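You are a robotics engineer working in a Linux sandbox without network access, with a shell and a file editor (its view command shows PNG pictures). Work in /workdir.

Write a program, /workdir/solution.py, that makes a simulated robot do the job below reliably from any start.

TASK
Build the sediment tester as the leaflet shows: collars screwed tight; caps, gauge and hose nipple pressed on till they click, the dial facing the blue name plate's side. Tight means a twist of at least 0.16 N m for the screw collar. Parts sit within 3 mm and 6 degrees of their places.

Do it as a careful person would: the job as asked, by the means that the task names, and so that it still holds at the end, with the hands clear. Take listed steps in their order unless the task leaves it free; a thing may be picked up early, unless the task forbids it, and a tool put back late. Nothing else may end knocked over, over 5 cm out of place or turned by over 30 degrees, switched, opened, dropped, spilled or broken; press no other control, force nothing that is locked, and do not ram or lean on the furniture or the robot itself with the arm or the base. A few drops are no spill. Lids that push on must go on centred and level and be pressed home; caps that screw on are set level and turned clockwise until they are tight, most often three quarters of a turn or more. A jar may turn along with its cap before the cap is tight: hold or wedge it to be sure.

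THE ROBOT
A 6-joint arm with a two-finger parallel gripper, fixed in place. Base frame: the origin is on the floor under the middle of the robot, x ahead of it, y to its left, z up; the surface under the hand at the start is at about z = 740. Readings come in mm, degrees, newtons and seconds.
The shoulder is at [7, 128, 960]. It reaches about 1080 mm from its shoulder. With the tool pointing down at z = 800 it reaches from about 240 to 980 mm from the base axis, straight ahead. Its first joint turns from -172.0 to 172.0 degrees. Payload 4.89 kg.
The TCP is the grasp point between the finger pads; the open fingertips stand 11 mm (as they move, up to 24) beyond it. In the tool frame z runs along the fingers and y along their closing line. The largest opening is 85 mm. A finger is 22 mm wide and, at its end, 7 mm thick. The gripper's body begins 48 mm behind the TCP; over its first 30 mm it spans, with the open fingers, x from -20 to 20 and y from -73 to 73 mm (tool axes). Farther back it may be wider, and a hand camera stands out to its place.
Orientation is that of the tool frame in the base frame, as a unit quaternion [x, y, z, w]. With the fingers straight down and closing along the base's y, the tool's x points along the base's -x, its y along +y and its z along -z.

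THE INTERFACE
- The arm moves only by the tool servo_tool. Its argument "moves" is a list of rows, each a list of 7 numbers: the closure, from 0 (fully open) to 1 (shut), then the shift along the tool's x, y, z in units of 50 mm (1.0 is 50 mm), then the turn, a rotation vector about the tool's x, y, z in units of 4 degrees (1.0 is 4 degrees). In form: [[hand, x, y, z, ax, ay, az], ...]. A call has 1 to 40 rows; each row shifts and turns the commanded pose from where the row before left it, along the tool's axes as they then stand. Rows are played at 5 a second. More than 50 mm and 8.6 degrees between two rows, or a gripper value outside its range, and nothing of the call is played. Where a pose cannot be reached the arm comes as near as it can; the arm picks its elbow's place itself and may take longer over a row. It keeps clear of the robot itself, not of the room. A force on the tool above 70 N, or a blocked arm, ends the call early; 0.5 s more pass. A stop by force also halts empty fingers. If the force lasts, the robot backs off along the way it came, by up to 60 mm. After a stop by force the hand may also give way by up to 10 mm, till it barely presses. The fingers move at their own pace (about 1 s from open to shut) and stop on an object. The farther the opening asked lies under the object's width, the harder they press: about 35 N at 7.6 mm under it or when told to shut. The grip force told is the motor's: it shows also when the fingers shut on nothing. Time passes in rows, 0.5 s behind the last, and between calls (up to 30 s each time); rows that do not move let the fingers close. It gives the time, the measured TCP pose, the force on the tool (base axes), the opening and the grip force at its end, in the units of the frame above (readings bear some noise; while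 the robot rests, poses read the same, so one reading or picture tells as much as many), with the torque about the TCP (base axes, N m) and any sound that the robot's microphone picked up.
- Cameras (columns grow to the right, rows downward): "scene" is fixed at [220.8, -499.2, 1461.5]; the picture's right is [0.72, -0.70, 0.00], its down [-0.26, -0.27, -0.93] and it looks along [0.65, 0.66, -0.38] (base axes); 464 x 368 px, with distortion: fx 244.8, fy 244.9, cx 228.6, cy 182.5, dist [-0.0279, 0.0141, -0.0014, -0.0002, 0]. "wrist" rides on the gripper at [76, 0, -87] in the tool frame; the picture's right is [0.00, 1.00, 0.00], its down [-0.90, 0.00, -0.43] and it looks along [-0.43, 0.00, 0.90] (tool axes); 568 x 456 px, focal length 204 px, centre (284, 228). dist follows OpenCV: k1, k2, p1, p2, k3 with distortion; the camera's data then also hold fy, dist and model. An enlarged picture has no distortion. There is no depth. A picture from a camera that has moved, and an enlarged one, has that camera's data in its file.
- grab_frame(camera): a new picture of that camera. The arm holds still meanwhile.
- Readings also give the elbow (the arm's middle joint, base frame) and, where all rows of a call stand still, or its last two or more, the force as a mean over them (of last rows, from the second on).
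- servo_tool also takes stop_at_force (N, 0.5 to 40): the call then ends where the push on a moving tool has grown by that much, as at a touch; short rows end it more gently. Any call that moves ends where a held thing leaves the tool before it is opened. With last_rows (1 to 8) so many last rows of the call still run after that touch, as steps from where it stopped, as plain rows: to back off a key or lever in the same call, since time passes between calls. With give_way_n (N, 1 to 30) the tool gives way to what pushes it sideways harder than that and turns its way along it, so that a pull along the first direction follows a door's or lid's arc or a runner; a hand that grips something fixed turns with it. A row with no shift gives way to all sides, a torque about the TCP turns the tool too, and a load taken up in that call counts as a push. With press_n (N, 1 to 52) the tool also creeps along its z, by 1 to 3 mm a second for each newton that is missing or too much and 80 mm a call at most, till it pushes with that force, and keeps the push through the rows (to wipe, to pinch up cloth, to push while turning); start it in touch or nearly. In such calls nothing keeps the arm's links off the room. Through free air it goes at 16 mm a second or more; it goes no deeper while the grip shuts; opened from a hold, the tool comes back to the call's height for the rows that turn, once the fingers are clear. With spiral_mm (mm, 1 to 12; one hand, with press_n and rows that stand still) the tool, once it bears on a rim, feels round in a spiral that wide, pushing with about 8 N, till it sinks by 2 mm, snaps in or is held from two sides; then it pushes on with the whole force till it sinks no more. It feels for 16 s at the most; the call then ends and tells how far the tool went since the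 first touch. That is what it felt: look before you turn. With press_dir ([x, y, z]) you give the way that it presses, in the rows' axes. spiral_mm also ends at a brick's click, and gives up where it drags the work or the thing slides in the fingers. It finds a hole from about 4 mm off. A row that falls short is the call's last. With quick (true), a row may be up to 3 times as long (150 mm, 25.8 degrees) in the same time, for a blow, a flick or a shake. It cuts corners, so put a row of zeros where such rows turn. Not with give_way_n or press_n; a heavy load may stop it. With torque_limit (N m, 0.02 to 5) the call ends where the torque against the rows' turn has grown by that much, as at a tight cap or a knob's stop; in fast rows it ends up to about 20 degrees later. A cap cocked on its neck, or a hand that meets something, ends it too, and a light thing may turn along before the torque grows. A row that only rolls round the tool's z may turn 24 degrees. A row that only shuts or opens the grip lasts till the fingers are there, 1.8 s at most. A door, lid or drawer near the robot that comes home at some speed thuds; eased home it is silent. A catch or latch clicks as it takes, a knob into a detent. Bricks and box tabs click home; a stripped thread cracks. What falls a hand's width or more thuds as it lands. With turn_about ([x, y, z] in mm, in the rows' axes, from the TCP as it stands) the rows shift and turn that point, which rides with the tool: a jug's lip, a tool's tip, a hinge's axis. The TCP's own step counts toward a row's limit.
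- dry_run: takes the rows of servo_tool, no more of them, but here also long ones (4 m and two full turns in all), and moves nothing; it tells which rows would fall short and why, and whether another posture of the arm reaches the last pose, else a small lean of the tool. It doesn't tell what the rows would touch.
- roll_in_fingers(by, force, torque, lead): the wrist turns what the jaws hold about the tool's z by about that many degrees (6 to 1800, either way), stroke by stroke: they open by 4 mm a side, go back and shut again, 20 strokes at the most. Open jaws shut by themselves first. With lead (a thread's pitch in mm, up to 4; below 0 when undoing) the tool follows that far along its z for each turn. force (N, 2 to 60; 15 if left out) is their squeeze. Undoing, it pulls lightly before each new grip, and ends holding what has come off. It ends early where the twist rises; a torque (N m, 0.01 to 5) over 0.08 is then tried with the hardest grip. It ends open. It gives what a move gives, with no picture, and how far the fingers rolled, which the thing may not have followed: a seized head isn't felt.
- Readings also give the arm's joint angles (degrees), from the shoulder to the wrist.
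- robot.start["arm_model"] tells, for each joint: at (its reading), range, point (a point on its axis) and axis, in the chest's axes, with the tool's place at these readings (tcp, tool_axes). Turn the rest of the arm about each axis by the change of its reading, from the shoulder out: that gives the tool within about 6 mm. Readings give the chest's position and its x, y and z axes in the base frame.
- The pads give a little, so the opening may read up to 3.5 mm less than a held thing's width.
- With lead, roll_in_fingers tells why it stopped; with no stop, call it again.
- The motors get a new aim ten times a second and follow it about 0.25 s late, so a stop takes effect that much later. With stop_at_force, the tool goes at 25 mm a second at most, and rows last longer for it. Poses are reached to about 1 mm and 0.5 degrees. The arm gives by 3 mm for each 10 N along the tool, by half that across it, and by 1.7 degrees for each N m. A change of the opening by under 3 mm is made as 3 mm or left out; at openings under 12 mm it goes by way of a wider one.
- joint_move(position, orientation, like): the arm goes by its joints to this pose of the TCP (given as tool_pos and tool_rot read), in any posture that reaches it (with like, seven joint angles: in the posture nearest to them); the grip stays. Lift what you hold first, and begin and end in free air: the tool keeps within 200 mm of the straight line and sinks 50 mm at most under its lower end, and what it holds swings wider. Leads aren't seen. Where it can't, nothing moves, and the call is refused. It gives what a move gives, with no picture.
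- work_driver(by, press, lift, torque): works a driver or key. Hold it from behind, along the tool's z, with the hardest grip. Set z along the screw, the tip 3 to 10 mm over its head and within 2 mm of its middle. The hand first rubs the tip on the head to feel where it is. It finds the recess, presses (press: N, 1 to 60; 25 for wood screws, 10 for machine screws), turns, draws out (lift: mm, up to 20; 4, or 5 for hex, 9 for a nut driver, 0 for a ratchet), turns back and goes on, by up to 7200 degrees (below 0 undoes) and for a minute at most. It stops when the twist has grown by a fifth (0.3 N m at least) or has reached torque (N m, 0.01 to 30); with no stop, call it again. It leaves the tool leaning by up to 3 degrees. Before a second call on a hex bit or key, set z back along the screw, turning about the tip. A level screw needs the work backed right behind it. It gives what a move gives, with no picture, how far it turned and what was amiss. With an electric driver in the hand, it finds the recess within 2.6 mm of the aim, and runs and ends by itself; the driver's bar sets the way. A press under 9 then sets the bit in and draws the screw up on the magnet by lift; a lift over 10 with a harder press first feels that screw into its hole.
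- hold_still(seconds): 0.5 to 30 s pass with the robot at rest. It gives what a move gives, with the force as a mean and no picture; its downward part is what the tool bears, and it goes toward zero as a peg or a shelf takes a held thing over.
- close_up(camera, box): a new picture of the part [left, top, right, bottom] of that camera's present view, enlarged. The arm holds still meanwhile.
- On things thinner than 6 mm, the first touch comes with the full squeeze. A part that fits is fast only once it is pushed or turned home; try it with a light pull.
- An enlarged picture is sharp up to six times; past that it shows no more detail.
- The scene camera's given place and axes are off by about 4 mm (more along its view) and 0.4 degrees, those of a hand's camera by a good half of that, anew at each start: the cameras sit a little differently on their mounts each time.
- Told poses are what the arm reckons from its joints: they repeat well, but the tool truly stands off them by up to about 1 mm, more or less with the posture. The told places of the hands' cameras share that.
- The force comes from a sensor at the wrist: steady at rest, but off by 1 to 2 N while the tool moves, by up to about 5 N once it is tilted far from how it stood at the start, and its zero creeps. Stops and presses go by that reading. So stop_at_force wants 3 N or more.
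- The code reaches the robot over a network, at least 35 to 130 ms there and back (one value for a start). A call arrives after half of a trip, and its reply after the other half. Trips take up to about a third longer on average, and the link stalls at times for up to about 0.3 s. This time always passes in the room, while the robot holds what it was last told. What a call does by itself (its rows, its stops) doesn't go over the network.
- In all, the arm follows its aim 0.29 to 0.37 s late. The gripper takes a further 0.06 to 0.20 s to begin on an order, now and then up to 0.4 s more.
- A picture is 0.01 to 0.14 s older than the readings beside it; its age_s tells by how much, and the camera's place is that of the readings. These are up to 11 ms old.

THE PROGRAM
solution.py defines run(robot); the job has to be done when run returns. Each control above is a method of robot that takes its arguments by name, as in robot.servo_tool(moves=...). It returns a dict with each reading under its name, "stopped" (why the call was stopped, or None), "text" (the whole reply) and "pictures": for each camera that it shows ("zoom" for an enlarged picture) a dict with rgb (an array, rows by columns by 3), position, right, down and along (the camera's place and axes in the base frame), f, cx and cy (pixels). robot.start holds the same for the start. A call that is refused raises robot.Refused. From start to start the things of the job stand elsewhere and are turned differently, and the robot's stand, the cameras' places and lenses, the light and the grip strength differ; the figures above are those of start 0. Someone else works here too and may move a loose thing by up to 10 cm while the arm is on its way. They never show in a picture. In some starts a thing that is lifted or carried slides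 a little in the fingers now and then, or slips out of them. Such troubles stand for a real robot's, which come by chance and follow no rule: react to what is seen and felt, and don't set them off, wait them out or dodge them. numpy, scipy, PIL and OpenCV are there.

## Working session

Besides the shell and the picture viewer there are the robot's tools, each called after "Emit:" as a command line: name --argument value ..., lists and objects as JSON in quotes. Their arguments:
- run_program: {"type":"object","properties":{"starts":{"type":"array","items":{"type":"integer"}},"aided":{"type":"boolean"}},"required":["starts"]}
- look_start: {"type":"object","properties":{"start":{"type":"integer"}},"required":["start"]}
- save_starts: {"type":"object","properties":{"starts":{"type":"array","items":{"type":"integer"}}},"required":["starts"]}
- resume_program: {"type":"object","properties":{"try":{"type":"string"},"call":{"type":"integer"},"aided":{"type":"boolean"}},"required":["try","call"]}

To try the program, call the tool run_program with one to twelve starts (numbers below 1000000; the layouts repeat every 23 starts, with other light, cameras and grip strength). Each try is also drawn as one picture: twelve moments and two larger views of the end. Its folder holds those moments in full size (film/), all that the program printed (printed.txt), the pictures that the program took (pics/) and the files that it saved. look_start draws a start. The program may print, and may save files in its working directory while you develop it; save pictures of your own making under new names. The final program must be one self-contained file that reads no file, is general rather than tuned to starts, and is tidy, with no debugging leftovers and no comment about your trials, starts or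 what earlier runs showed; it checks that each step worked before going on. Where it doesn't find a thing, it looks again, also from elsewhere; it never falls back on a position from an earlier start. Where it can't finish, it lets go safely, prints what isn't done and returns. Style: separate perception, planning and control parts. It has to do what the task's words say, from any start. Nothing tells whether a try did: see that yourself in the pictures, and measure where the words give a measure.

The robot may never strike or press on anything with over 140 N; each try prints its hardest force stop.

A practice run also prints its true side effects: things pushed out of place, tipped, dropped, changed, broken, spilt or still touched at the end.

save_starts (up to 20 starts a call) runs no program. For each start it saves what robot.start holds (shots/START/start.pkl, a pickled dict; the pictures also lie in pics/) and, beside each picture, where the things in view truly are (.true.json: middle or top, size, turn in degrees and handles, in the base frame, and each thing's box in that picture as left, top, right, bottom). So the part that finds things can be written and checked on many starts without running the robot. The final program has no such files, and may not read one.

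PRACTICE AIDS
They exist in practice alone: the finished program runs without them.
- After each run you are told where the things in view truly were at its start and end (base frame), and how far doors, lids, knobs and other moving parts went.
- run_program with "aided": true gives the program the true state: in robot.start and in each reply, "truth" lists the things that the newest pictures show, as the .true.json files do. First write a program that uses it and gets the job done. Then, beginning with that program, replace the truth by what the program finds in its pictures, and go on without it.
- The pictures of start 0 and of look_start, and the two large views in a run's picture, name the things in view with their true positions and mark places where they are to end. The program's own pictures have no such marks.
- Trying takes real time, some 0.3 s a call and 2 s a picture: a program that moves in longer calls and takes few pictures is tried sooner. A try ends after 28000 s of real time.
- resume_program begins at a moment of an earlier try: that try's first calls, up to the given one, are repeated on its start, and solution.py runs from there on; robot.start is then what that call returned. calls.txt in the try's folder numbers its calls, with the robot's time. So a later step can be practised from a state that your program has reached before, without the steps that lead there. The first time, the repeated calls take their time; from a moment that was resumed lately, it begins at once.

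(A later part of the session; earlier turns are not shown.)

```bash
cd /workdir && cat src/15_hand.py src/20_fit.py
```

```text
def fingertip(opening):
    """How far the fingertips stand beyond the TCP."""
    return float(np.interp(opening, (0, 18.3, 32.4, 42.3, 56.4, 64.5, 85.2), (23.8, 23.9, 23.0, 21.8, 19.4, 17.5, 10.5)))


def hand_boxes(opening):
    """The gripper as boxes (low corner, high corner) in the tool frame."""
    tip, half = fingertip(opening), opening / 2
    finger = [((-11, half, tip - 38), (11, half + 7.5, tip)),
              ((-12, half + 6, tip - 22), (12, half + 12, tip - 9)),
              ((-14, half + 6, tip - 50), (14, half + 19, tip - 22)),
              ((-20, half + 2, tip - 58), (20, half + 22, tip - 39)),
              ((-20, min(half, 0.5 * half + 6), -55), (20, 0.45 * half + 54, tip - 54))]
    boxes = [((-20, -0.3 * half - 60, -85), (20, 0.3 * half + 60, -PALM))]
    for (x0, y0, z0), (x1, y1, z1) in finger:
        boxes += [((x0, y0, z0), (x1, y1, z1)), ((x0, -y1, z0), (x1, -y0, z1))]
    return np.array(boxes, float)


PALM = 47.6
WRIST_BOXES = np.array([((-42, -42, -290), (42, 42, -75)), ((-54, -25, -112), (-30, 25, -73)),
                        ((40, -14, -118), (92, 14, -70))], float)


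@functools.lru_cache(maxsize=None)
def hand_skin(opening, spacing):
    """Points on the hand with its camera, closest together at the fingertips."""
    points = []
    for low, high in np.concatenate([hand_boxes(opening), WRIST_BOXES]):
        counts = np.ceil((high - low) / (spacing * (1 if high[2] > 0 else 2 if high[2] > -60 else 4))).astype(int)
        grid = np.indices(counts + 1).reshape(3, -1).T
        points.append(low + (high - low) * grid[((grid == 0) | (grid == counts)).any(1)] / counts)
    return np.vstack(points)


# =============================================================================
# Perception
# =============================================================================

class View:
    """One picture with its camera's pose (x right, y down, z along the view)."""

    def __init__(self, rgb, pose, f, cx, cy, tool=None, opening=85.0):
        self.rgb, self.pose, self.f = rgb, pose, f
        self.centre = np.array([cx, cy]) - 0.5
        self.tool, self.opening = tool, opening
        self.eye = pose[:3, 3]
        self.size = np.array(rgb.shape[1::-1])
        self.smooth = cv2.GaussianBlur(rgb.astype(np.float32), (0, 0), 0.9)
        self._slopes = {}

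    def project(self, points):
        local = carry(inverse(self.pose), points)
        return self.f * local[..., :2] / np.maximum(local[..., 2:], 1.0) + self.centre

    def rays(self, pixels):
        xy = (np.asarray(pixels, float) - self.centre) / self.f
        return np.concatenate([xy, np.ones_like(xy[..., :1])], -1) @ self.pose[:3, :3].T

    def at_height(self, pixels, z):
        rays = self.rays(pixels)
        return self.eye + rays * (z - self.eye[2]) / np.minimum(rays[..., 2:], -1e-3)

    def scale(self, point):
        """Pixels to the millimetre at a point."""
        return self.f / max((point - self.eye) @ self.pose[:3, 2], 1.0)

    def shows(self, pixels, border=2):
        return ((pixels >= border) & (pixels <= self.size - 1 - border)).all(-1)

    def sample(self, pixels, image=None):
        pixels = np.asarray(pixels, np.float32)
        grid = pixels if pixels.ndim == 3 else pixels[None]
        values = cv2.remap(self.smooth if image is None else image, grid[..., 0], grid[..., 1], cv2.INTER_LINEAR,
                           borderMode=cv2.BORDER_REPLICATE)
        return values if pixels.ndim == 3 else values[0]

    def slopes(self, blur):
        """Brightness slopes of the three colours along x and y, on a square-root scale."""
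        if blur not in self._slopes:
            tone = cv2.GaussianBlur(np.sqrt(self.rgb.astype(np.float32) + 10) * 22, (0, 0), blur)
            self._slopes[blur] = [cv2.Sobel(tone, cv2.CV_32F, dx, 1 - dx, scale=blur / 8) for dx in (1, 0)]
        return self._slopes[blur]

    def edge_strength(self, pixels, normals, blur):
        """How much of an edge runs across the normals at the pixels (a grid of rows by columns)."""
        gx, gy = (self.sample(pixels, g) for g in self.slopes(blur))
        nx, ny = normals[:, None, 0:1], normals[:, None, 1:2]
        across = np.sqrt(((gx * nx + gy * ny) ** 2).mean(-1))
        along = np.sqrt(((gy * nx - gx * ny) ** 2).mean(-1))
        return np.maximum(across - along, 0)

    def behind_hand(self, points):
        """Which points the gripper hides."""
        if self.tool is None:
            return np.zeros(points.shape[:-1], bool)
        to_tool = inverse(self.tool)
        eye, local = carry(to_tool, self.eye), carry(to_tool, points)
        hidden = np.zeros(local.shape[:-1], bool)
        for low, high in hand_boxes(self.opening):
            with np.errstate(divide="ignore", invalid="ignore"):
                t0, t1 = (low - eye) / (local - eye), (high - eye) / (local - eye)
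            enter, leave = np.minimum(t0, t1).max(-1), np.maximum(t0, t1).min(-1)
            hidden |= (enter < leave) & (enter < 1) & (leave > 0)
        return hidden

    def covered(self):
        """The mask of the pixels that the gripper covers."""
        grid = np.stack(np.meshgrid(*(np.arange(2, n, 4) for n in self.size)), -1)
        mask = cv2.dilate(self.behind_hand(self.eye + 300 * self.rays(grid)).astype(np.uint8), np.ones((5, 5), np.uint8))
        return cv2.resize(mask, tuple(int(n) for n in self.size), interpolation=cv2.INTER_NEAREST) > 0


class Fit:
    """A model's pose in pictures; support is the share of its edges that the pictures bear out."""

    def __init__(self, pose, support, dots=0):
        self.pose, self.support, self.dots = pose, support, dots


RAY_STEPS = np.concatenate([np.arange(0.7, 12, 0.7), np.arange(12, 90, 1.8)])


def visible_edges(view, model, pose, blockers=()):
    """Model-frame points of the edges that the view shows, with their normals in the picture."""
    eye = carry(inverse(pose), view.eye)
    spacing = float(np.clip(7 / view.scale(pose[:3, 3]), 0.6, 4))
    points, tangents = model.edges(eye, spacing)
    world = carry(pose, points)
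    keep = view.shows(view.project(world), 4) & ~view.behind_hand(world)
    points, tangents = points[keep], tangents[keep]
    sight = points[:, None] + RAY_STEPS[:, None] * unit(eye - points)[:, None]
    hidden = model.contains(sight).any(1)
    for other, other_pose in blockers:
        hidden |= other.contains(carry(inverse(other_pose) @ pose, sight)).any(1)
    points, tangents = points[~hidden], tangents[~hidden]
    along = unit(view.project(carry(pose, points + 0.1 * tangents)) - view.project(carry(pose, points)))
    return points, along[:, ::-1] * [-1, 1]


def match_edges(view, pixels, normals, reach):
    """Offset along each normal to the likeliest edge within reach, and that edge's strength."""
    offsets = np.linspace(-reach - 1, reach + 1, int(4 * min(reach + 1, 12)) + 1)
    blur = 1.0 if reach < 8 else 1.8
    strength = view.edge_strength(pixels[:, None] + offsets[:, None] * normals[:, None], normals, blur)
    before, middle, after = strength[:, :-2], strength[:, 1:-1], strength[:, 2:]
    merit = np.where((middle >= before) & (middle > after), middle ** 0.5 * np.exp(-(offsets[1:-1] / reach) ** 2), 0)
    best = merit.argmax(1)
    before, middle, after = (a[np.arange(len(best)), best] for a in (before, middle, after))
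    fraction = np.clip(0.5 * (after - before) / np.maximum(2 * middle - before - after, 1e-6), -0.5, 0.5)
    return offsets[1:-1][best] + fraction * (offsets[1] - offsets[0]), np.where(merit.max(1) > 0, middle, 0)


def find_dots(view, scale):
    """Centres of the dark specks that have the size of a screen's holes."""
    grey = view.smooth.mean(2)
    size = 2 * int(1.4 * scale) + 3
    around = cv2.morphologyEx(grey, cv2.MORPH_CLOSE, cv2.getStructuringElement(cv2.MORPH_ELLIPSE, (size, size)))
    depth = (around - grey) / (around + 10)
    _, _, stats, centres = cv2.connectedComponentsWithStats((depth > (0.3 if scale > 2.5 else 0.15)).astype(np.uint8))
    area, extent = stats[1:, 4] / scale ** 2, stats[1:, 2:4].max(1) / scale
    return centres[1:][(area > 0.35) & (area < 5.5) & (extent < 3.4)]


def match_dots(view, model, pose, dots):
    """Each dot with the nearest point of the model's rings: points, picture normals and offsets."""
    to_model = inverse(pose)
    eye, rays = carry(to_model, view.eye), view.rays(dots) @ to_model[:3, :3].T
    if not len(dots) or not len(model.dots) or eye[2] < model.dots[0, 1] + 10:
        return np.zeros((0, 3)), np.zeros((0, 2)), np.zeros(0)
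    height = model.dots[0, 1]
    spots = (eye + rays * (height - eye[2]) / rays[:, 2:]) * [1, 1, 0]
    gaps = np.abs(np.linalg.norm(spots, axis=1)[:, None] - model.dots[:, 0])
    keep = gaps.min(1) < 1.6
    outward = unit(spots[keep])
    points = outward * model.dots[gaps.argmin(1)[keep], :1] + height * Z
    pixels = view.project(carry(pose, points))
    normals = unit(view.project(carry(pose, points + 0.1 * np.cross(Z, outward))) - pixels)[:, ::-1] * [-1, 1]
    return points, normals, ((dots[keep] - pixels) * normals).sum(1)


def slide_to_edges(view, model, pose, reach, blockers=(), normal=None, steps=14):
    """The pose, slid across the view (or in the plane with this normal) to where its edges fit best, and its merit."""
    points, normals = visible_edges(view, model, pose, blockers)
    if len(points) < 10:
        return pose, 0.0
    pick = slice(None, None, max(1, len(points) // 130))
    world, normals = carry(pose, points[pick]), normals[pick]
    plane = with_axis((0, 0, 0), pose[:3, 3] - view.eye if normal is None else normal)
    pixel = 1 / view.scale(pose[:3, 3])
    step = max(reach / steps, pixel)
    ticks = np.arange(-int(reach / step), int(reach / step) + 1) * step
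    shifts = (ticks[:, None, None] * plane[:3, 0] + ticks[:, None] * plane[:3, 1]).reshape(-1, 3)
    blur = 1.0 if step < 1.8 * pixel else 1.8 if step < 3.5 * pixel else 3.0
    pixels = view.project(world[:, None] + shifts)
    strength = view.edge_strength(pixels, normals, blur) * view.shows(pixels)
    merit = (strength / (strength + 4)).mean(0)
    return shifted(pose, shifts[merit.argmax()]), float(merit.max())


def fit_model(views, model, pose, spread, axes=None, blockers=(), reach=1.2, anchor=None, pivot=(0, 0, 0)):
    """Pulls the model's edges onto those of the pictures.

    spread tells how far the model may shift (mm) and turn (degrees, about the pivot) from the anchor
    pose along and about the given axes; reach is how far (mm) edges are looked for at first.
    """
    axes = np.eye(3) if axes is None else axes[:3, :3]
    anchor = pose if anchor is None else anchor
    stiffness = 1 / np.concatenate([spread[:3], np.radians(spread[3:])]) ** 2
    dots = [find_dots(v, v.scale(pose[:3, 3])) if len(model.dots) else None for v in views]
    borne, total, dot_count = 0, 0, 0
    for share in (1, 0.7, 0.45, 0.25, 0, 0):
        centre = carry(pose, pivot)
        rows, gaps, weights, widths = [], [], [], []
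        borne, total, dot_count = 0, 0, 0
        for view, specks in zip(views, dots):
            span = max(2.0, share * reach * view.scale(centre))
            points, normals = visible_edges(view, model, pose, blockers)
            if len(points) < 5:
                continue
            gap, strength = match_edges(view, view.project(carry(pose, points)), normals, span)
            weight = np.clip((strength - 0.5) / 4, 0, 1)
            borne, total = borne + int(((strength > 0.9) & (np.abs(gap) < 1.5)).sum()), total + len(gap)
            if specks is not None and share < 0.5:
                more, more_normals, more_gap = match_dots(view, model, pose, specks)
                points, normals = np.vstack([points, more]), np.vstack([normals, more_normals])
                gap, weight = np.concatenate([gap, more_gap]), np.concatenate([weight, np.full(len(more), 4.0)])
                dot_count += int((np.abs(more_gap) < max(1.0, 0.3 * view.scale(centre))).sum())
            world = carry(pose, points)
            pixels = view.project(world)
            pull = np.stack([((view.project(world + 0.01 * a) - pixels) * normals).sum(1) * 100 for a in np.eye(3)], 1)
            rows.append(np.hstack([pull @ axes, np.cross(world - centre, pull) @ axes]))
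            gaps.append(gap)
            weights.append(weight)
            widths.append(np.full(len(gap), max(0.6, span / 3)))
        if not rows:
            break
        rows, gaps, weights, widths = np.vstack(rows), *map(np.concatenate, (gaps, weights, widths))
        drift = np.concatenate([(centre - carry(anchor, pivot)) @ axes,
                                Rotation.from_matrix(pose[:3, :3] @ anchor[:3, :3].T).as_rotvec() @ axes])
        step = np.zeros(6)
        for _ in range(6):
            w = weights / (1 + ((gaps - rows @ step) / widths) ** 2) / (8 * widths ** 2)
            step = np.linalg.solve(rows.T @ (w[:, None] * rows) + np.diag(stiffness), rows.T @ (w * gaps) - stiffness * drift)
        swing = frame(rotation=Rotation.from_rotvec(axes @ step[3:]).as_matrix())
        pose = frame(centre + axes @ step[:3]) @ swing @ frame(-centre) @ pose
    return Fit(pose, borne / max(total, 30), dot_count)
```

```bash
cd /workdir && cat src/30_search.py
```

```text
def camera_error(views, model, pose):
    """The error of the camera's told pose, from views of one upright thing; with the thing's place and the misfit."""
    sights = []
    for view in views:
        fit = fit_model([view], model, slide_to_edges(view, model, pose, 9)[0], np.array([9, 9, 9, 0.01, 0.01, 0.01]))
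        if fit.support > 0.6:
            sights.append((view.pose, carry(inverse(view.pose), fit.pose[:3, 3])))

    def error_of(x):
        return frame(x[:3], Rotation.from_rotvec(x[3:6], degrees=True).as_matrix())

    def misfits(x):
        gaps = [x[:3] / 3, x[3:6] / 0.3, x[9:] / 0.003]
        for camera, seen in sights:
            gap = carry(inverse(camera @ error_of(x)), pose[:3, 3] + x[6:9]) - seen * (1 + x[9])
            gaps.append(gap @ with_axis((0, 0, 0), seen)[:3, :3] / (0.12, 0.12, 0.45))
        return np.concatenate(gaps)

    if len(sights) < max(6, len(views) - 1):
        return np.eye(4), pose, np.inf
    found = least_squares(misfits, np.zeros(10), x_scale="jac")
    return error_of(found.x), shifted(pose, found.x[6:9]), float(np.sqrt(np.mean(found.fun ** 2)))


def edge_merit(view, model, pose, blockers=()):
    """How clearly the picture shows the model's edges, from 0 to 1."""
    points, normals = visible_edges(view, model, pose, blockers)
    if len(points) < 5:
        return 0.0
    gap, strength = match_edges(view, view.project(carry(pose, points)), normals, 2.0)
    return float(np.mean(strength / (strength + 2) * np.exp(-(gap / 1.5) ** 2)))


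def outline(view, points, margin=0.0):
    """The mask of the picture's part that a convex thing covers, with a margin in mm."""
    mask = np.zeros(view.rgb.shape[:2], np.uint8)
    if (carry(inverse(view.pose), points)[:, 2] > 20).all():
        hull = cv2.convexHull(np.round(view.project(points)).astype(np.int32))
        cv2.fillConvexPoly(mask, hull, 1)
        cv2.polylines(mask, [hull], True, 1, max(1, int(2 * margin * view.scale(points.mean(0)))))
    return mask > 0


def find_rectangles(view, length, width, z, count=3):
    """The likeliest poses of a rectangle that lies level at a height."""
    cell, side = 2.5, 480
    tone = cv2.GaussianBlur(np.sqrt(view.rgb.astype(np.float32).mean(2) + 10) * 22, (0, 0), 0.8)
    tone[view.covered] = np.nan
    centre = view.at_height(view.size / 2, z)
    lens = np.array([[view.f, 0, view.centre[0]], [0, view.f, view.centre[1]], [0, 0, 1]]) @ inverse(view.pose)[:3]
    halves = [int(round(size / cell / 2)) for size in (length, width)]
    found = []
    for yaw in range(0, 180, 2):
        plane = frame(centre) @ turn(Z, yaw) @ frame((-cell * side / 2, -cell * side / 2, 0))
        to_picture = lens @ plane[:, [0, 1, 3]] * [cell, cell, 1]
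        level = cv2.warpPerspective(tone, to_picture, (side, side), flags=cv2.INTER_LINEAR | cv2.WARP_INVERSE_MAP,
                                    borderValue=np.nan)
        slopes = [np.nan_to_num(np.abs(cv2.Sobel(level, cv2.CV_32F, dx, 1 - dx, scale=1 / 8))) for dx in (1, 0)]
        merit = 1.0
        for axis in (0, 1):
            edge = np.maximum(slopes[axis] - 2 * slopes[1 - axis], 0)
            run = 2 * halves[1 - axis]
            edge = cv2.blur(edge / (edge + 2), (run, 1) if axis else (1, run)) + 0.02
            merit = merit * np.roll(edge, halves[axis], 1 - axis) * np.roll(edge, -halves[axis], 1 - axis)
        row, col = np.unravel_index(merit.argmax(), merit.shape)
        found.append((merit[row, col], plane @ frame((cell * col, cell * row, 0))))
    poses = []
    for _, pose in sorted(found, key=lambda f: -f[0]):
        if len(poses) < count and all(norm(pose[:3, 3] - other[:3, 3]) > 15 for other in poses):
            poses.append(pose)
    return poses


def silhouette(view, things, margin=0.0):
    """The mask of the picture's part that things cover, with a margin in mm."""
    mask = np.zeros(view.rgb.shape[:2], bool)
    for thing in things:
        for block in thing.blocks:
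            mask |= outline(view, block.corners(), margin)
    return mask


def board_top(view, board):
    """The mask of a board's top, less its rim."""
    top = board.blocks[0].corners()[1::2]
    return outline(view, top.mean(0) + 0.965 * (top - top.mean(0)))


HUES = ("green", "blue", "amber")


def colour_masks(rgb, grey):
    """Which of the colours are of each named sort, given the bench's grey."""
    r, g, b = np.moveaxis((rgb + 6) / (grey + 6), -1, 0)
    masks = {"green": (g > 1.35 * r) & (g > 1.25 * b), "blue": (b > 1.55 * r) & (b > 1.15 * g),
             "amber": (r > 1.35 * b) & (g > 1.2 * b)}
    neutral = ~(masks["green"] | masks["blue"] | masks["amber"])
    return {**masks, "steel": neutral, "white": neutral & (g > 1.0), "black and white": neutral & ((g < 0.65) | (g > 1.0))}


def bench_grey(view):
    return np.median(view.smooth[~view.covered][::7], 0)


LEVEL_FIT, ROUGH_FIT = np.array([8, 8, 0.5, 0.05, 0.05, 3]), np.array([8, 8, 4, 0.4, 0.4, 3])


def find_fixture(view, kind, scene):
    """A board or the manifold where the view shows it best, with the merit of the match."""
    plate = kind.blocks[0]
    top = 2 * plate.half[2]
    best, best_merit = None, 0.0
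    for pose in find_rectangles(view, *(2 * plate.half[:2]), scene.bench + top):
        if any(norm(pose[:2, 3] - other.pose[:2, 3]) < 120 for other in scene.of(*FIXTURES) if other.kind is not kind):
            continue
        pose = fit_model([view], kind.model, shifted(pose, -top * Z), ROUGH_FIT, reach=6).pose
        if kind is MANIFOLD:
            ways = [pose, pose @ turn(Z, 180)]
            colours = [view.sample(view.project(carry(way, NAME_PLATE))) + 6 for way in ways]
            blue = [np.percentile(c[:, 2] / c[:, 0], 70) for c in colours]
            pose, plausible = ways[int(np.argmax(blue))], max(blue) > 1.12 * min(blue)
        else:
            rim = np.array([a + share * (b - a) for a, b in kind.model.lines[:4] for share in np.linspace(0.1, 0.9, 9)])
            inner, outer = (view.sample(view.project(carry(pose, rim * [k, k, 1]))).mean(1) for k in (0.95, 1.35))
            plausible = np.median(inner / outer) < 0.92
        sides = [edge_merit(view, Model([], [line]), pose) for line in kind.model.lines[:4]]
        merit = np.prod(sides) ** 0.25
        if plausible and merit > best_merit:
            best, best_merit = Thing(kind, with_axis((*pose[:2, 3], scene.bench), Z, pose[:3, 0])), merit
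    return best, best_merit


def find_fixtures(view, scene, least):
    """The missing fixtures that the view shows with at least this merit."""
    found = []
    for thing, merit in sorted((find_fixture(view, kind, scene) for kind in scene.missing(FIXTURES)), key=lambda f: -f[1]):
        if merit > least and all(norm(thing.pose[:2, 3] - other.pose[:2, 3]) > 120 for other in found):
            found.append(thing)
    return found


def oddness(view, things):
    """How much each pixel stands out from the bench or board around it, and which pixels known things explain."""
    boards = [thing for thing in things if thing.kind in BOARDS]
    grounds = [board_top(view, board) for board in boards]
    bare = ~silhouette(view, boards, 2)
    known = view.covered | silhouette(view, [thing for thing in things if thing not in boards], 5)
    known |= ~np.any([bare] + grounds, 0)
    tone = np.clip(np.sqrt(view.smooth + 10) * 15, 0, 255).astype(np.uint8)
    scale = view.scale(view.at_height(view.size / 2, things[0].pose[2, 3]))
    contrast = np.zeros(tone.shape[:2], np.float32)
    for ground in [bare] + grounds:
        shown = ground & ~known
        if shown.any():
            filled = np.where(shown[..., None], tone, np.median(tone[shown], 0).astype(np.uint8))
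            around = cv2.medianBlur(filled, 2 * int(min(50 * scale, 100)) + 1)
            contrast[shown] = cv2.absdiff(tone, around).max(2)[shown]
    slope = np.sqrt(sum(g ** 2 for g in view.slopes(1.0)).mean(2))
    odd = np.clip((contrast - 4) / 16, 0, 0.6) + np.clip((slope - 1.2) / 4, 0, 0.6)
    return odd * ~known, known


def peaks_of(image, scale, least):
    """Pixels where an image, blurred to the size of a part, has its tops; with the heights of these."""
    heap = cv2.GaussianBlur(image.astype(np.float32), (0, 0), 13 * scale)
    tops = np.argwhere((heap == cv2.dilate(heap, np.ones((int(30 * scale),) * 2, np.uint8))) & (heap > least))
    return [(top[::-1].astype(float), float(heap[tuple(top)])) for top in tops]


def find_spots(view, things, bench):
    """Pixels of an overview where an unknown part may lie, each with its colour; the likeliest come first."""
    odd, known = oddness(view, things)
    scale = view.scale(view.at_height(view.size / 2, bench))
    spots = []
    masks = colour_masks(view.smooth, bench_grey(view))
    for colour in HUES:
        mask = cv2.morphologyEx((masks[colour] & ~known).astype(np.uint8), cv2.MORPH_CLOSE, np.ones((int(8 * scale),) * 2, np.uint8))
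        _, labels, stats, _ = cv2.connectedComponentsWithStats(mask)
        small = (labels > 0) & (stats[labels, cv2.CC_STAT_AREA] < 7000 * scale ** 2)
        solid = cv2.morphologyEx(small.astype(np.uint8), cv2.MORPH_CLOSE, np.ones((int(20 * scale),) * 2, np.uint8))
        spots += [(2 + height, pixel, colour) for pixel, height in peaks_of(solid, scale, 0.3)]
    ring = np.array([r * heading(a) for r in (40, 48) for a in range(0, 360, 10)])
    for pixel, height in peaks_of(odd, scale, 0.08):
        around = view.sample(view.project(view.at_height(pixel, bench + 12) + ring), odd.astype(np.float32))
        spots.append((height - around.mean(), pixel, None))
    return [(pixel, colour) for merit, pixel, colour in sorted(spots, key=lambda s: -s[0]) if merit > 0.08]


def find_bare_bench(view, things, bench):
    """Points of the bench that have nothing around them."""
    odd, known = oddness(view, things)
    scale = view.scale(view.at_height(view.size / 2, bench))
    plain = (odd < 0.15) & ~known & (np.abs(view.smooth / bench_grey(view) - 1).max(2) < 0.22)
    room = cv2.distanceTransform(np.pad(plain, 1).astype(np.uint8), cv2.DIST_L2, 3)[1:-1, 1:-1]
    stride = int(25 * scale)
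    return view.at_height(np.argwhere(room[::stride, ::stride] > 55 * scale)[:, ::-1] * stride, bench)


def resting_poses(kind, ground, on_board):
    """For each way in which a part may lie on a top of that height, its poses over the origin."""
    rests = kind.rests + ([frame(kind.perch * Z)] if on_board and kind.perch is not None else [])
    return [[frame(ground * Z) @ turn(Z, yaw) @ rest
             for yaw in range(0, 360, 360 if kind.is_round and abs(rest[2, 2]) > 0.999 else 20)] for rest in rests]


def resting_spread(kind, pose):
    """How far a fit may move a part that rests in this pose."""
    tilt = 0.3 if abs(pose[2, 2]) > 0.999 else 2.0
    return np.array([8, 8, 0.5, tilt, tilt, 0.01 if kind.is_round and tilt < 1 else 15])


def blockers_of(things):
    return [(thing.kind.model, thing.pose) for thing in things]


def refit(views, kind, pose, neighbours, reach):
    """The pose of a resting part that has been found to within reach."""
    blockers = blockers_of(neighbours)
    pose = slide_to_edges(views[0], kind.model, pose, reach, blockers, Z, steps=9)[0]
    return fit_model(views, kind.model, pose, resting_spread(kind, pose), blockers=blockers, reach=3, pivot=kind.model.middle).pose


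def likeness(view, thing, neighbours, grey):
    """How well a picture bears out a part: by its edges, its colour, the dots on it and the lack of stray edges round it."""
    inside = silhouette(view, [thing])
    if not inside.any() or colour_masks(view.smooth[inside], grey)[thing.kind.colour].mean() < 0.4:
        return 0.0
    if thing.kind is GAUGE:
        dial_shows = carry(inverse(thing.pose), view.eye)[1] < 0
        face = view.sample(view.project(carry(thing.pose, GAUGE_FACE * (1, 1 if dial_shows else -1, 1))))
        if dial_shows != (np.median(face) > 0.8 * grey.mean()):
            return 0.0
    around = silhouette(view, [thing], 10) & ~silhouette(view, [thing], 3) & ~view.covered
    for other in neighbours:
        explained = silhouette(view, [other], 3)
        if other.kind in BOARDS:
            explained &= ~board_top(view, other)
        around &= ~explained
    slope = np.sqrt(sum(g[around] ** 2 for g in view.slopes(1.8)).mean(1))
    merit = edge_merit(view, thing.kind.model, thing.pose, blockers_of(neighbours)) - 0.6 * (slope > 5).sum() / max(len(slope), 100)
    dots = find_dots(view, view.scale(thing.middle))
    dots = dots[inside[dots[:, 1].astype(int), dots[:, 0].astype(int)]]
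    on_rings = (np.abs(match_dots(view, thing.kind.model, thing.pose, dots)[2]) < 0.4 * view.scale(thing.middle)).sum()
    if thing.kind is SUPPORT:
        return merit + 0.005 * on_rings - 0.004 * max(len(dots) - on_rings - 12, 0) - 0.12 * (thing.tilt > 70)
    return merit - 0.004 * max(len(dots) - 30, 0)


def identify(view, ray, kinds, grounds, neighbours, grey):
    """The part that best explains the picture near a ray (eye, direction), with the merit of the match."""
    eye, way = ray
    best, best_merit = None, 0.0
    for kind, (ground, on_board) in itertools.product(kinds, grounds):
        for poses in resting_poses(kind, ground, on_board):
            guesses = []
            for pose in poses:
                middle = carry(pose, kind.model.middle)
                pose = shifted(pose, eye + way * (middle[2] - eye[2]) / way[2] - middle)
                guesses.append(slide_to_edges(view, kind.model, pose, 14 if kind.colour in HUES else 27, normal=Z))
            for pose, _ in sorted(guesses, key=lambda guess: -guess[1])[:3]:
                thing = Thing(kind, refit([view], kind, pose, neighbours, 3.5))
                merit = likeness(view, thing, neighbours, grey)
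                if merit > best_merit:
                    best, best_merit = thing, merit
    return best, best_merit


class Scene:
    """What is known of the bench: its height, its colour and the things on it."""

    def __init__(self):
        self.bench, self.grey, self.things = BENCH_HEIGHT, None, []

    def of(self, *kinds):
        return [thing for thing in self.things if thing.kind in kinds]

    def missing(self, kinds=PARTS):
        return [kind for kind in kinds if len(self.of(kind)) < kind.count]

    def near(self, point, without=()):
        """The things that may hide, or show beside, something at a point."""
        return [thing for thing in self.things
                if thing not in without and min(block.distance(point) for block in thing.blocks) < 70]

    def has_room_for(self, thing):
        """Whether a part can lie there, with what else is known to."""
        core = carry(thing.pose, (thing.kind.model.middle + thing.kind.model.skin) / 2)
        others = [other for other in self.near(thing.middle, [thing]) if other.kind not in BOARDS]
        return all(block.distance(core).min() > 0 for other in others for block in other.blocks)

    def grounds(self, eye, way):
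        """The tops that a part on a ray may lie on, as (height, whether it is a board's)."""
        tops, open_bench = [], True
        for fixture in self.of(*FIXTURES):
            plate = fixture.blocks[0]
            height = plate.pose[2, 3] + plate.half[2]
            over, under = (np.max(np.abs(carry(plate.to_local, eye + way * (z - eye[2]) / way[2])[:2]) - plate.half[:2])
                           for z in (height + 10, self.bench + 10))
            tops += [(height, fixture.kind is not MANIFOLD)] * bool(over < 12)
            open_bench &= under > -15
        return tops + [(self.bench, False)] * bool(open_bench or not tops)
```

```bash
cd /workdir && cat src/40_plan.py src/50_arm.py
```

```text
# =============================================================================
# Planning
# =============================================================================

class Linkage:
    """The arm's shape: a swivel, two long links in one plane and a wrist that is set off from that plane."""

    ROLL_LIMIT, LEAN_LIMIT = 168.0, 62.0

    def __init__(self, start):
        model = start["arm_model"]
        base, shoulder, _, elbow, knuckle, bend, flange = np.array(model["point"], float)
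        side, bend_axis = np.array(model["axis"], float)[[1, 5]]
        wrist = bend + bend_axis * ((flange - bend) @ bend_axis)
        self.base = base + start["chest position"]
        self.reach = norm(np.cross(elbow - shoulder, side)) + norm(np.cross(knuckle - elbow, side)) - 9
        self.offset, self.link, self.hand = (bend - base) @ side, norm(wrist - bend), norm(model["tcp"] - wrist)

    def posture(self, tools):
        """For tool poses: the last joint's roll, the span of the long links, and the middles of the wrist's housings."""
        x, z = tools[..., :3, 0], tools[..., :3, 2]
        wrist = tools[..., :3, 3] - self.hand * z
        dx, dy, _ = np.moveaxis(wrist - self.base, -1, 0)
        swivel = np.arctan2(dy, dx) - np.arcsin(self.offset / np.maximum(np.hypot(dx, dy), self.offset))
        side = np.stack([-np.sin(swivel), np.cos(swivel), 0 * swivel], -1)
        back = unit(np.cross(side, z))
        knuckle = wrist + self.link * back
        forearm_end = knuckle - self.offset * side
        roll = np.degrees(np.arctan2((np.cross(back, x) * z).sum(-1), (back * x).sum(-1)))
        return roll, np.linalg.norm(forearm_end - self.base, axis=-1), np.stack([knuckle, forearm_end], -2)

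    def roll(self, tool):
        return float(self.posture(tool)[0])

    def rolled(self, tool, roll):
        """The tool, turned about its z till the last joint has this angle."""
        return tool @ turn(Z, roll - self.roll(tool))

    def within_reach(self, tool):
        """The tool, drawn in toward the base as far as the arm needs."""
        for _ in range(4):
            excess = self.posture(tool)[1] - self.reach
            if excess > 0:
                tool = shifted(tool, 1.1 * excess * unit(flat(self.base - tool[:3, 3])))
        return tool

    def strain(self, tools):
        """How awkward tool poses are for the arm; infinite where it cannot take them."""
        roll, span, _ = self.posture(tools)
        lean = np.degrees(np.arccos(np.clip(-tools[..., 2, 2], -1, 1)))
        cost = (lean / 28) ** 2 + 0.5 * (roll / self.ROLL_LIMIT) ** 2 + (np.maximum(span - self.reach + 40, 0) / 28) ** 2
        able = (span < self.reach) & (span > 0.3 * self.reach) & (np.abs(roll) < self.ROLL_LIMIT) & (lean < self.LEAN_LIMIT)
        return np.where(able, cost, np.inf)


class Room:
    """What the hand has to keep clear of: the bench, the things on it, and whatever stands beyond them.

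    Beyond the ground between the robot and the known things, the hand keeps inside a bowl that widens upward.
    """

    CELL, CELLS, FAR = 6.0, 440, 30.0
    BOWL_SLOPE, BOWL_DEPTH, HOUSING = 0.55, 290.0, 62.0

    def __init__(self, linkage, bench, things, without=None):
        self.linkage, self.bench = linkage, bench
        self.blocks = [block for thing in things if thing is not without for block in thing.blocks]
        ground = np.zeros((self.CELLS, self.CELLS), np.uint8)
        for thing in things:
            hull = cv2.convexHull(self.cells(np.vstack([carry(thing.pose, thing.kind.model.skin), linkage.base])))
            cv2.fillConvexPoly(ground, hull, 1)
            cv2.polylines(ground, [hull], True, 1, int((30 if thing.kind in FIXTURES or thing.seat else 90) / self.CELL))
        ground = cv2.morphologyEx(ground, cv2.MORPH_CLOSE, cv2.getStructuringElement(cv2.MORPH_ELLIPSE, (21, 21)))
        beyond = np.minimum(cv2.distanceTransform(1 - ground, cv2.DIST_L2, 5), self.CELLS) * self.CELL
        self.bowl = np.minimum(beyond / self.BOWL_SLOPE, self.BOWL_DEPTH) + bench

    def cells(self, points):
        return np.clip(np.round(points[..., :2] / self.CELL) + self.CELLS // 2, 0, self.CELLS - 1).astype(np.int32)

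    def gaps(self, points, floor, far):
        """The least distance to a floor or a thing for each set of points (sets by points by 3), up to far."""
        gaps = np.minimum((points[..., 2] - floor).min(1), far)
        low, high = points.min((0, 1)), points.max((0, 1))
        for block in self.blocks:
            middle, size = block.pose[:3, 3], block.extent + far
            if (middle + size > low).all() and (middle - size < high).all():
                near = np.nonzero((np.abs(points - middle) < size).all(-1))
                np.minimum.at(gaps, near[0], block.distance(points[near]))
        return gaps

    def clearance(self, tools, opening, load=None, spacing=4.0):
        """The least distance to anything for each tool pose; load are the tool-frame points of what is held."""
        tools = np.asarray(tools)
        skin = hand_skin(int(round(opening)), spacing)
        skin = skin if load is None else np.vstack([skin, load])
        points = skin @ tools[:, :3, :3].transpose(0, 2, 1) + tools[:, None, :3, 3]
        cells = self.cells(points)
        housings = self.gaps(self.linkage.posture(tools)[2], self.bench, self.FAR + self.HOUSING) - self.HOUSING
        return np.minimum(self.gaps(points, self.bowl[cells[..., 1], cells[..., 0]], self.FAR), housings)

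    def route(self, start, goal, opening, load=None):
        """Poses that lead from start to goal, over whatever lies between."""
        linkage = self.linkage
        rolls = linkage.roll(start), linkage.roll(goal)
        count = int(max(norm(goal[:3, 3] - start[:3, 3]) / 40, abs(rolls[1] - rolls[0]) / 7.5,
                        norm(rotation_between(start, goal)) / 7.5)) + 1
        polar = np.array([(bearing(p), norm(p[:2]), p[2]) for p in (start[:3, 3] - linkage.base, goal[:3, 3] - linkage.base)])
        line = []
        for share in np.linspace(0, 1, count + 1):
            angle, radius, height = (1 - share, share) @ polar
            tool = with_axis(linkage.base + radius * heading(angle) + height * Z, (1 - share) * start[:3, 2] + share * goal[:3, 2])
            line.append(linkage.rolled(tool, np.interp(share, (0, 1), rolls)))
        ends = self.clearance([start, goal], opening, load, 8.0)
        best, best_slack = None, -np.inf
        for height in np.arange(min(start[2, 3], goal[2, 3]), self.bench + self.BOWL_DEPTH + 80, 20):
            raised = [linkage.within_reach(shifted(pose, max(height - pose[2, 3], 0) * Z)) for pose in line]
            path = [start] + raised + [goal]
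            checks = np.array([a + share * (b - a) for a, b in zip(path, path[1:])
                               for share in np.linspace(0, 1, int(norm(b[:3, 3] - a[:3, 3]) / 20) + 2)[1:]])
            wanted = np.full(len(checks), 22.0)
            for end, gap in zip((start, goal), ends):
                turned = np.linalg.norm(checks[:, :3, :3] - end[:3, :3], axis=(1, 2))
                away = np.linalg.norm(checks[:, :2, 3] - end[:2, 3], axis=1) + 50 * turned
                wanted = np.minimum(wanted, min(gap, 10) - 1 + 0.6 * away)
            slack = (self.clearance(checks, opening, load, 8.0) - wanted).min()
            if slack > best_slack:
                best, best_slack = path, slack
            if slack >= 0:
                break
        return [b for a, b in zip(best, best[1:]) if np.abs(b - a).max() > 1e-3] or [goal]

    def viewpoint(self, tools, near, opening, load=None):
        """Of the tool poses, the one that is free and handiest coming from the pose near; None if there is none."""
        tools = np.array(tools)
        cost = self.linkage.strain(tools) + np.abs(self.linkage.posture(tools)[0] - self.linkage.roll(near)) / 60
        for index in np.argsort(cost):
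            if np.isfinite(cost[index]) and self.clearance(tools[[index]], opening, load, 8.0)[0] > 15:
                return tools[index]
        return None


class Holds:
    """The ways to hold a kind of part: its poses in the tool frame, with the widths and costs of these holds."""

    def __init__(self, kind):
        poses, self.widths, costs = [], [], []
        for grip, side, pitch in itertools.product(kind.grips, (1, -1), np.arange(0, 360, 7.5)):
            axes = with_axis(grip.centre, side * grip.closing, Z) @ turn(Z, pitch) @ turn(X, 90)
            contact = np.linspace(-grip.half, grip.half, 21)[:, None] * (grip.line @ axes[:3, :3])
            for (rank, bite), offset in itertools.product(enumerate(grip.bites), (0, -5, 5)):
                on_pad = (np.abs(contact[:, 0] - offset) < 10) & (contact[:, 2] < bite - 1.5) & (contact[:, 2] > bite - 36)
                overlap = 2 * grip.half * on_pad.mean()
                if overlap >= min(3.0, 1.9 * grip.half):
                    poses.append(inverse(axes @ frame((offset, 0, bite - fingertip(grip.width)))))
                    self.widths.append(grip.width)
                    costs.append(grip.cost + 8 / min(overlap, 20) + 0.1 * rank + 0.15 * abs(offset))
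        self.poses, self.costs, self.kind = np.array(poses), np.array(costs), kind
        self.inverses = np.linalg.inv(self.poses)

    def fits_hand(self, index):
        """Whether the part stays off all but the finger pads."""
        skin = carry(self.inverses[index], hand_skin(int(round(self.widths[index])) + 3, 4.0))
        return all(block.distance(skin).min() > 0.3 for block in self.kind.blocks)


holds_of = functools.lru_cache(maxsize=None)(Holds)


class Station:
    """A tool pose at which a part is taken or left, with the opening to use there and its cost."""

    def __init__(self, tool, opening, cost):
        self.tool, self.opening, self.cost = tool, opening, cost


class Transfer:
    """A plan to move a part: its pose in the tool frame, the grip's width, and where it is taken and left."""

    def __init__(self, held, width, take, leave):
        self.held, self.width, self.take, self.leave = held, width, take, leave


STAND_OFF = 50.0


def backed(tool, distance=STAND_OFF):
    return tool @ frame((0, 0, -distance))


def best_station(room, tools, costs, width, rise, ceiling):
    """The cheapest of the tool poses where the open hand can come and go and the shut one can rise."""
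    order = [i for i in np.argsort(costs) if costs[i] < ceiling]
    best = None
    for index, rough in zip(order, room.clearance(tools[order], width + 4, spacing=12.0) if order else []):
        tool = tools[index]
        if rough < 0.8 or costs[index] + 3 / min(rough, 10) >= ceiling:
            continue
        shut = room.clearance([shifted(tool, up * Z) for up in (0, rise / 3, 2 * rise / 3, rise)], width).min()
        for play in (14, 9, 5) if shut > 0.8 else ():
            gap = min(shut, room.clearance([backed(tool, back) for back in (0, 15, 32, STAND_OFF)], width + play).min())
            cost = costs[index] + 3 / min(gap, 10) + 5 / play if gap > 0.8 else np.inf
            if cost < ceiling:
                best, ceiling = Station(tool, width + play, cost), cost
    return best


def plan_transfer(room, thing, goals, goal_costs, rise, ceiling=25.0):
    """The cheapest way to bring a thing into one of the goal poses, which it enters from rise mm above; or None."""
    holds, linkage = holds_of(thing.kind), room.linkage
    starts, goals = thing.pose @ thing.kind.spins, np.array(goals)
    steep = -np.cos(np.radians(linkage.LEAN_LIMIT))
    usable = np.nonzero(((starts[:, 2, :3] @ holds.inverses[:, :3, 2].T).min(0) < steep)
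                        & ((goals[:, 2, :3] @ holds.inverses[:, :3, 2].T).min(0) < steep))[0]
    takes, leaves = starts @ holds.inverses[usable, None], goals @ holds.inverses[usable, None]
    take_costs = np.maximum(linkage.strain(takes), linkage.strain(takes + frame(25 * Z) - np.eye(4)))
    leave_costs = np.maximum(linkage.strain(leaves), linkage.strain(leaves + frame(rise * Z) - np.eye(4))) + goal_costs
    least = 3 / 10 + 5 / 14
    bounds = holds.costs[usable] + take_costs.min(1) + leave_costs.min(1) + 2 * least
    best = None
    for i in np.argsort(bounds):
        index, width = usable[i], holds.widths[usable[i]]
        if bounds[i] >= ceiling - 0.3:
            break
        left = ceiling - holds.costs[index]
        take = best_station(room, takes[i], take_costs[i], width, 25, left - leave_costs[i].min() - least)
        if take and holds.fits_hand(index):
            leave = best_station(room, leaves[i], leave_costs[i], width, rise, left - take.cost)
            if leave:
                best = Transfer(holds.poses[index], width, take, leave)
                ceiling = holds.costs[index] + take.cost + leave.cost
    return best


# =============================================================================
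# Control
# =============================================================================

class Trouble(Exception):
    """A step did not work out."""


class Arm:
    """Moves the tool along paths given in the base frame and keeps the latest readings."""

    def __init__(self, robot):
        self.robot = robot
        self.closure = 0.0
        self.note(robot.start)
        self.aim = self.pose.copy()

    def note(self, reply):
        self.reply = reply
        self.pose = frame(reply["tool_pos"], Rotation.from_quat(reply["tool_rot"]).as_matrix())
        self.opening = float(reply["grip_width"])
        self.joints = np.array(reply["joint angles"], float)[[0, 1, 3, 4, 5, 6]]
        self.force = np.array(reply.get("mean force", reply["wrist_force"]), float)
        return reply

    @property
    def position(self):
        return self.pose[:3, 3]

    @property
    def clicked(self):
        return any(sound in self.reply["text"].lower() for sound in ("heard: snap", "heard: click"))

    def rows_along(self, path, step, swing):
        """Rows that lead through the path's poses, each with the aim that it leaves."""
        rows, aim = [], self.aim
        for goal in path:
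            start, spin = aim, rotation_between(aim, goal)
            count = max(1, int(np.ceil(max(norm(goal[:3, 3] - start[:3, 3]) / step, norm(spin) / swing) - 1e-6)))
            for i in range(1, count + 1):
                next_pose = blend(start, goal, i / count)
                shift = np.round(carry(inverse(aim), next_pose[:3, 3]), 1)
                spin = np.round(rotation_between(aim, next_pose), 1)
                aim = aim @ frame(shift, Rotation.from_rotvec(spin, degrees=True).as_matrix())
                rows.append(([self.closure, *map(float, shift / 50), *map(float, spin / 4)], aim))
        return rows

    def follow(self, path, step=40.0, swing=7.5, rest=1, **options):
        """Goes through the poses, step mm and swing degrees a row at most. Returns whether it got to the end."""
        rows = self.rows_along(path, step, swing)
        rows += [([self.closure] + [0.0] * 6, rows[-1][1])] * rest
        for first in range(0, len(rows), 40):
            batch = rows[first:first + 40]
            reply = self.note(self.robot.servo_tool(moves=[row for row, _ in batch], **options))
            self.aim = batch[-1][1]
            if reply["stopped"] or "out of reach" in reply["text"] or "press_n" in options:
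                self.aim = self.pose.copy()
                return False
        return True

    def grip(self, opening):
        self.closure = float(np.clip(1 - opening / 85.0, 0, 1))
        self.note(self.robot.servo_tool(moves=[[self.closure] + [0.0] * 6] * 2))

    def rest(self, seconds=0.5):
        self.note(self.robot.hold_still(seconds=seconds))

    def settle(self, goal, point, tolerance=0.2):
        """Sets the tool down on its goal again and again till the tool-frame point lies right sideways."""
        misses = []
        for attempt in range(14):
            miss = carry(self.pose, point) - carry(goal, point)
            if norm(miss[:2]) < tolerance * (1 + 0.08 * attempt) and abs(miss[2]) < 0.8:
                return
            misses.append(carry(self.pose, point) - carry(self.aim, point))
            aim = shifted(goal, -np.sum(misses, 0) / (len(misses) + 0.5))
            if not self.follow([shifted(aim, 2 * heading(137 * attempt) + 2 * Z), aim], rest=0):
                return

    def touch(self, shift, force=4.0, step=1.2):
        """Moves slowly by the shift. Returns whether something stopped the tool on the way."""
        return not self.follow([shifted(self.aim, shift)], step=step, stop_at_force=force)

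    def press(self, force, rows=8, **options):
        """Pushes straight down with a force."""
        down = [float(c) for c in -self.aim[2, :3]]
        self.follow([self.aim], rest=rows - 1, press_n=force, press_dir=down, **options)


class Camera:
    """The wrist camera, with the error of its told pose taken out."""

    def __init__(self, robot, arm):
        self.robot, self.arm = robot, arm
        picture = robot.start["pictures"]["wrist"]
        self.f, self.centre = picture["f"], np.array([picture["cx"], picture["cy"]])
        self.size = np.array(picture["rgb"].shape[1::-1], float)
        self.mount = inverse(arm.pose) @ self.told_pose(picture)
        self.sightings = 1
        self.error = np.eye(4)

    @staticmethod
    def told_pose(picture):
        axes = np.column_stack([picture["right"], picture["down"], picture["along"]])
        return frame(picture["position"], Rotation.from_matrix(axes).as_matrix())

    def view(self, point=None, width=None):
        """A new picture: the whole view, or one enlarged to show so many mm around a point."""
        if point is None:
            picture = self.robot.grab_frame(camera="wrist")["pictures"]["wrist"]
        else:
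            local = carry(inverse(self.arm.pose @ self.mount @ self.error), point)
            depth = max(local[2], 20.0)
            off_axis = np.hypot(1, norm(local[:2]) / depth)
            half = self.size / 2 / np.clip(self.size[1] * depth / (self.f * width * off_axis), 1, 6)
            middle = np.clip(self.centre + self.f * local[:2] / depth, half, self.size - half)
            box = [float(c) for c in (*(middle - half), *(middle + half))]
            picture = self.robot.close_up(camera="wrist", box=box)["pictures"]["zoom"]
        told = self.told_pose(picture)
        self.sightings += 1
        self.mount = blend(self.mount, inverse(self.arm.pose) @ told, 1 / self.sightings)
        pose = placed(told, (told[:3, 3] + carry(self.arm.pose, self.mount[:3, 3])) / 2)
        return View(picture["rgb"], pose @ self.error, picture["f"], picture["cx"], picture["cy"],
                    pose @ inverse(self.mount), self.arm.opening)

    def tool_for(self, point, distance, yaw, lean=0.0, slant=0.0):
        """The tool pose that has a point so far from the camera, slant degrees from the tool's z toward the fingers."""
        tool = tool_down((0, 0, 0), yaw, lean)
        sight = np.array([-np.sin(np.radians(slant)), 0, np.cos(np.radians(slant))])
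        return placed(tool, point - carry(tool, self.mount[:3, 3] + distance * sight))


class Pilot:
    """Takes the hand, with what it carries, round the things on the bench."""

    def __init__(self, robot, scene):
        self.scene, self.linkage = scene, Linkage(robot.start)
        self.arm = Arm(robot)
        self.camera = Camera(robot, self.arm)
        self.carried, self.held = None, None

    @property
    def load(self):
        return None if self.carried is None else carry(self.held, self.carried.kind.model.skin[::5])

    def room(self, without=None):
        return Room(self.linkage, self.scene.bench, self.scene.things, without or self.carried)

    def go(self, tool):
        """Takes the tool through free air to a pose."""
        arm = self.arm
        if not arm.follow(self.room().route(arm.aim, tool, arm.opening, self.load), rest=2):
            raise Trouble("the move ended early: %s" % (arm.reply["stopped"] or "out of reach"))
        if norm(arm.position - tool[:3, 3]) > 1.3 or norm(rotation_between(arm.pose, tool)) > 0.9:
            arm.aim = arm.pose.copy()

    def go_to_see(self, point, distance, slants, near=None, yaws=range(0, 360, 15), lean=0.0):
        """Brings the camera to see a point, at the first of the slants that can be had. Returns whether it could."""
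        room = self.room()
        for slant in slants:
            tools = [self.camera.tool_for(point, distance, yaw, lean, slant) for yaw in yaws]
            tool = room.viewpoint(tools, self.arm.aim if near is None else near, self.arm.opening, self.load)
            if tool is not None:
                self.go(tool)
                return True
        return False
```

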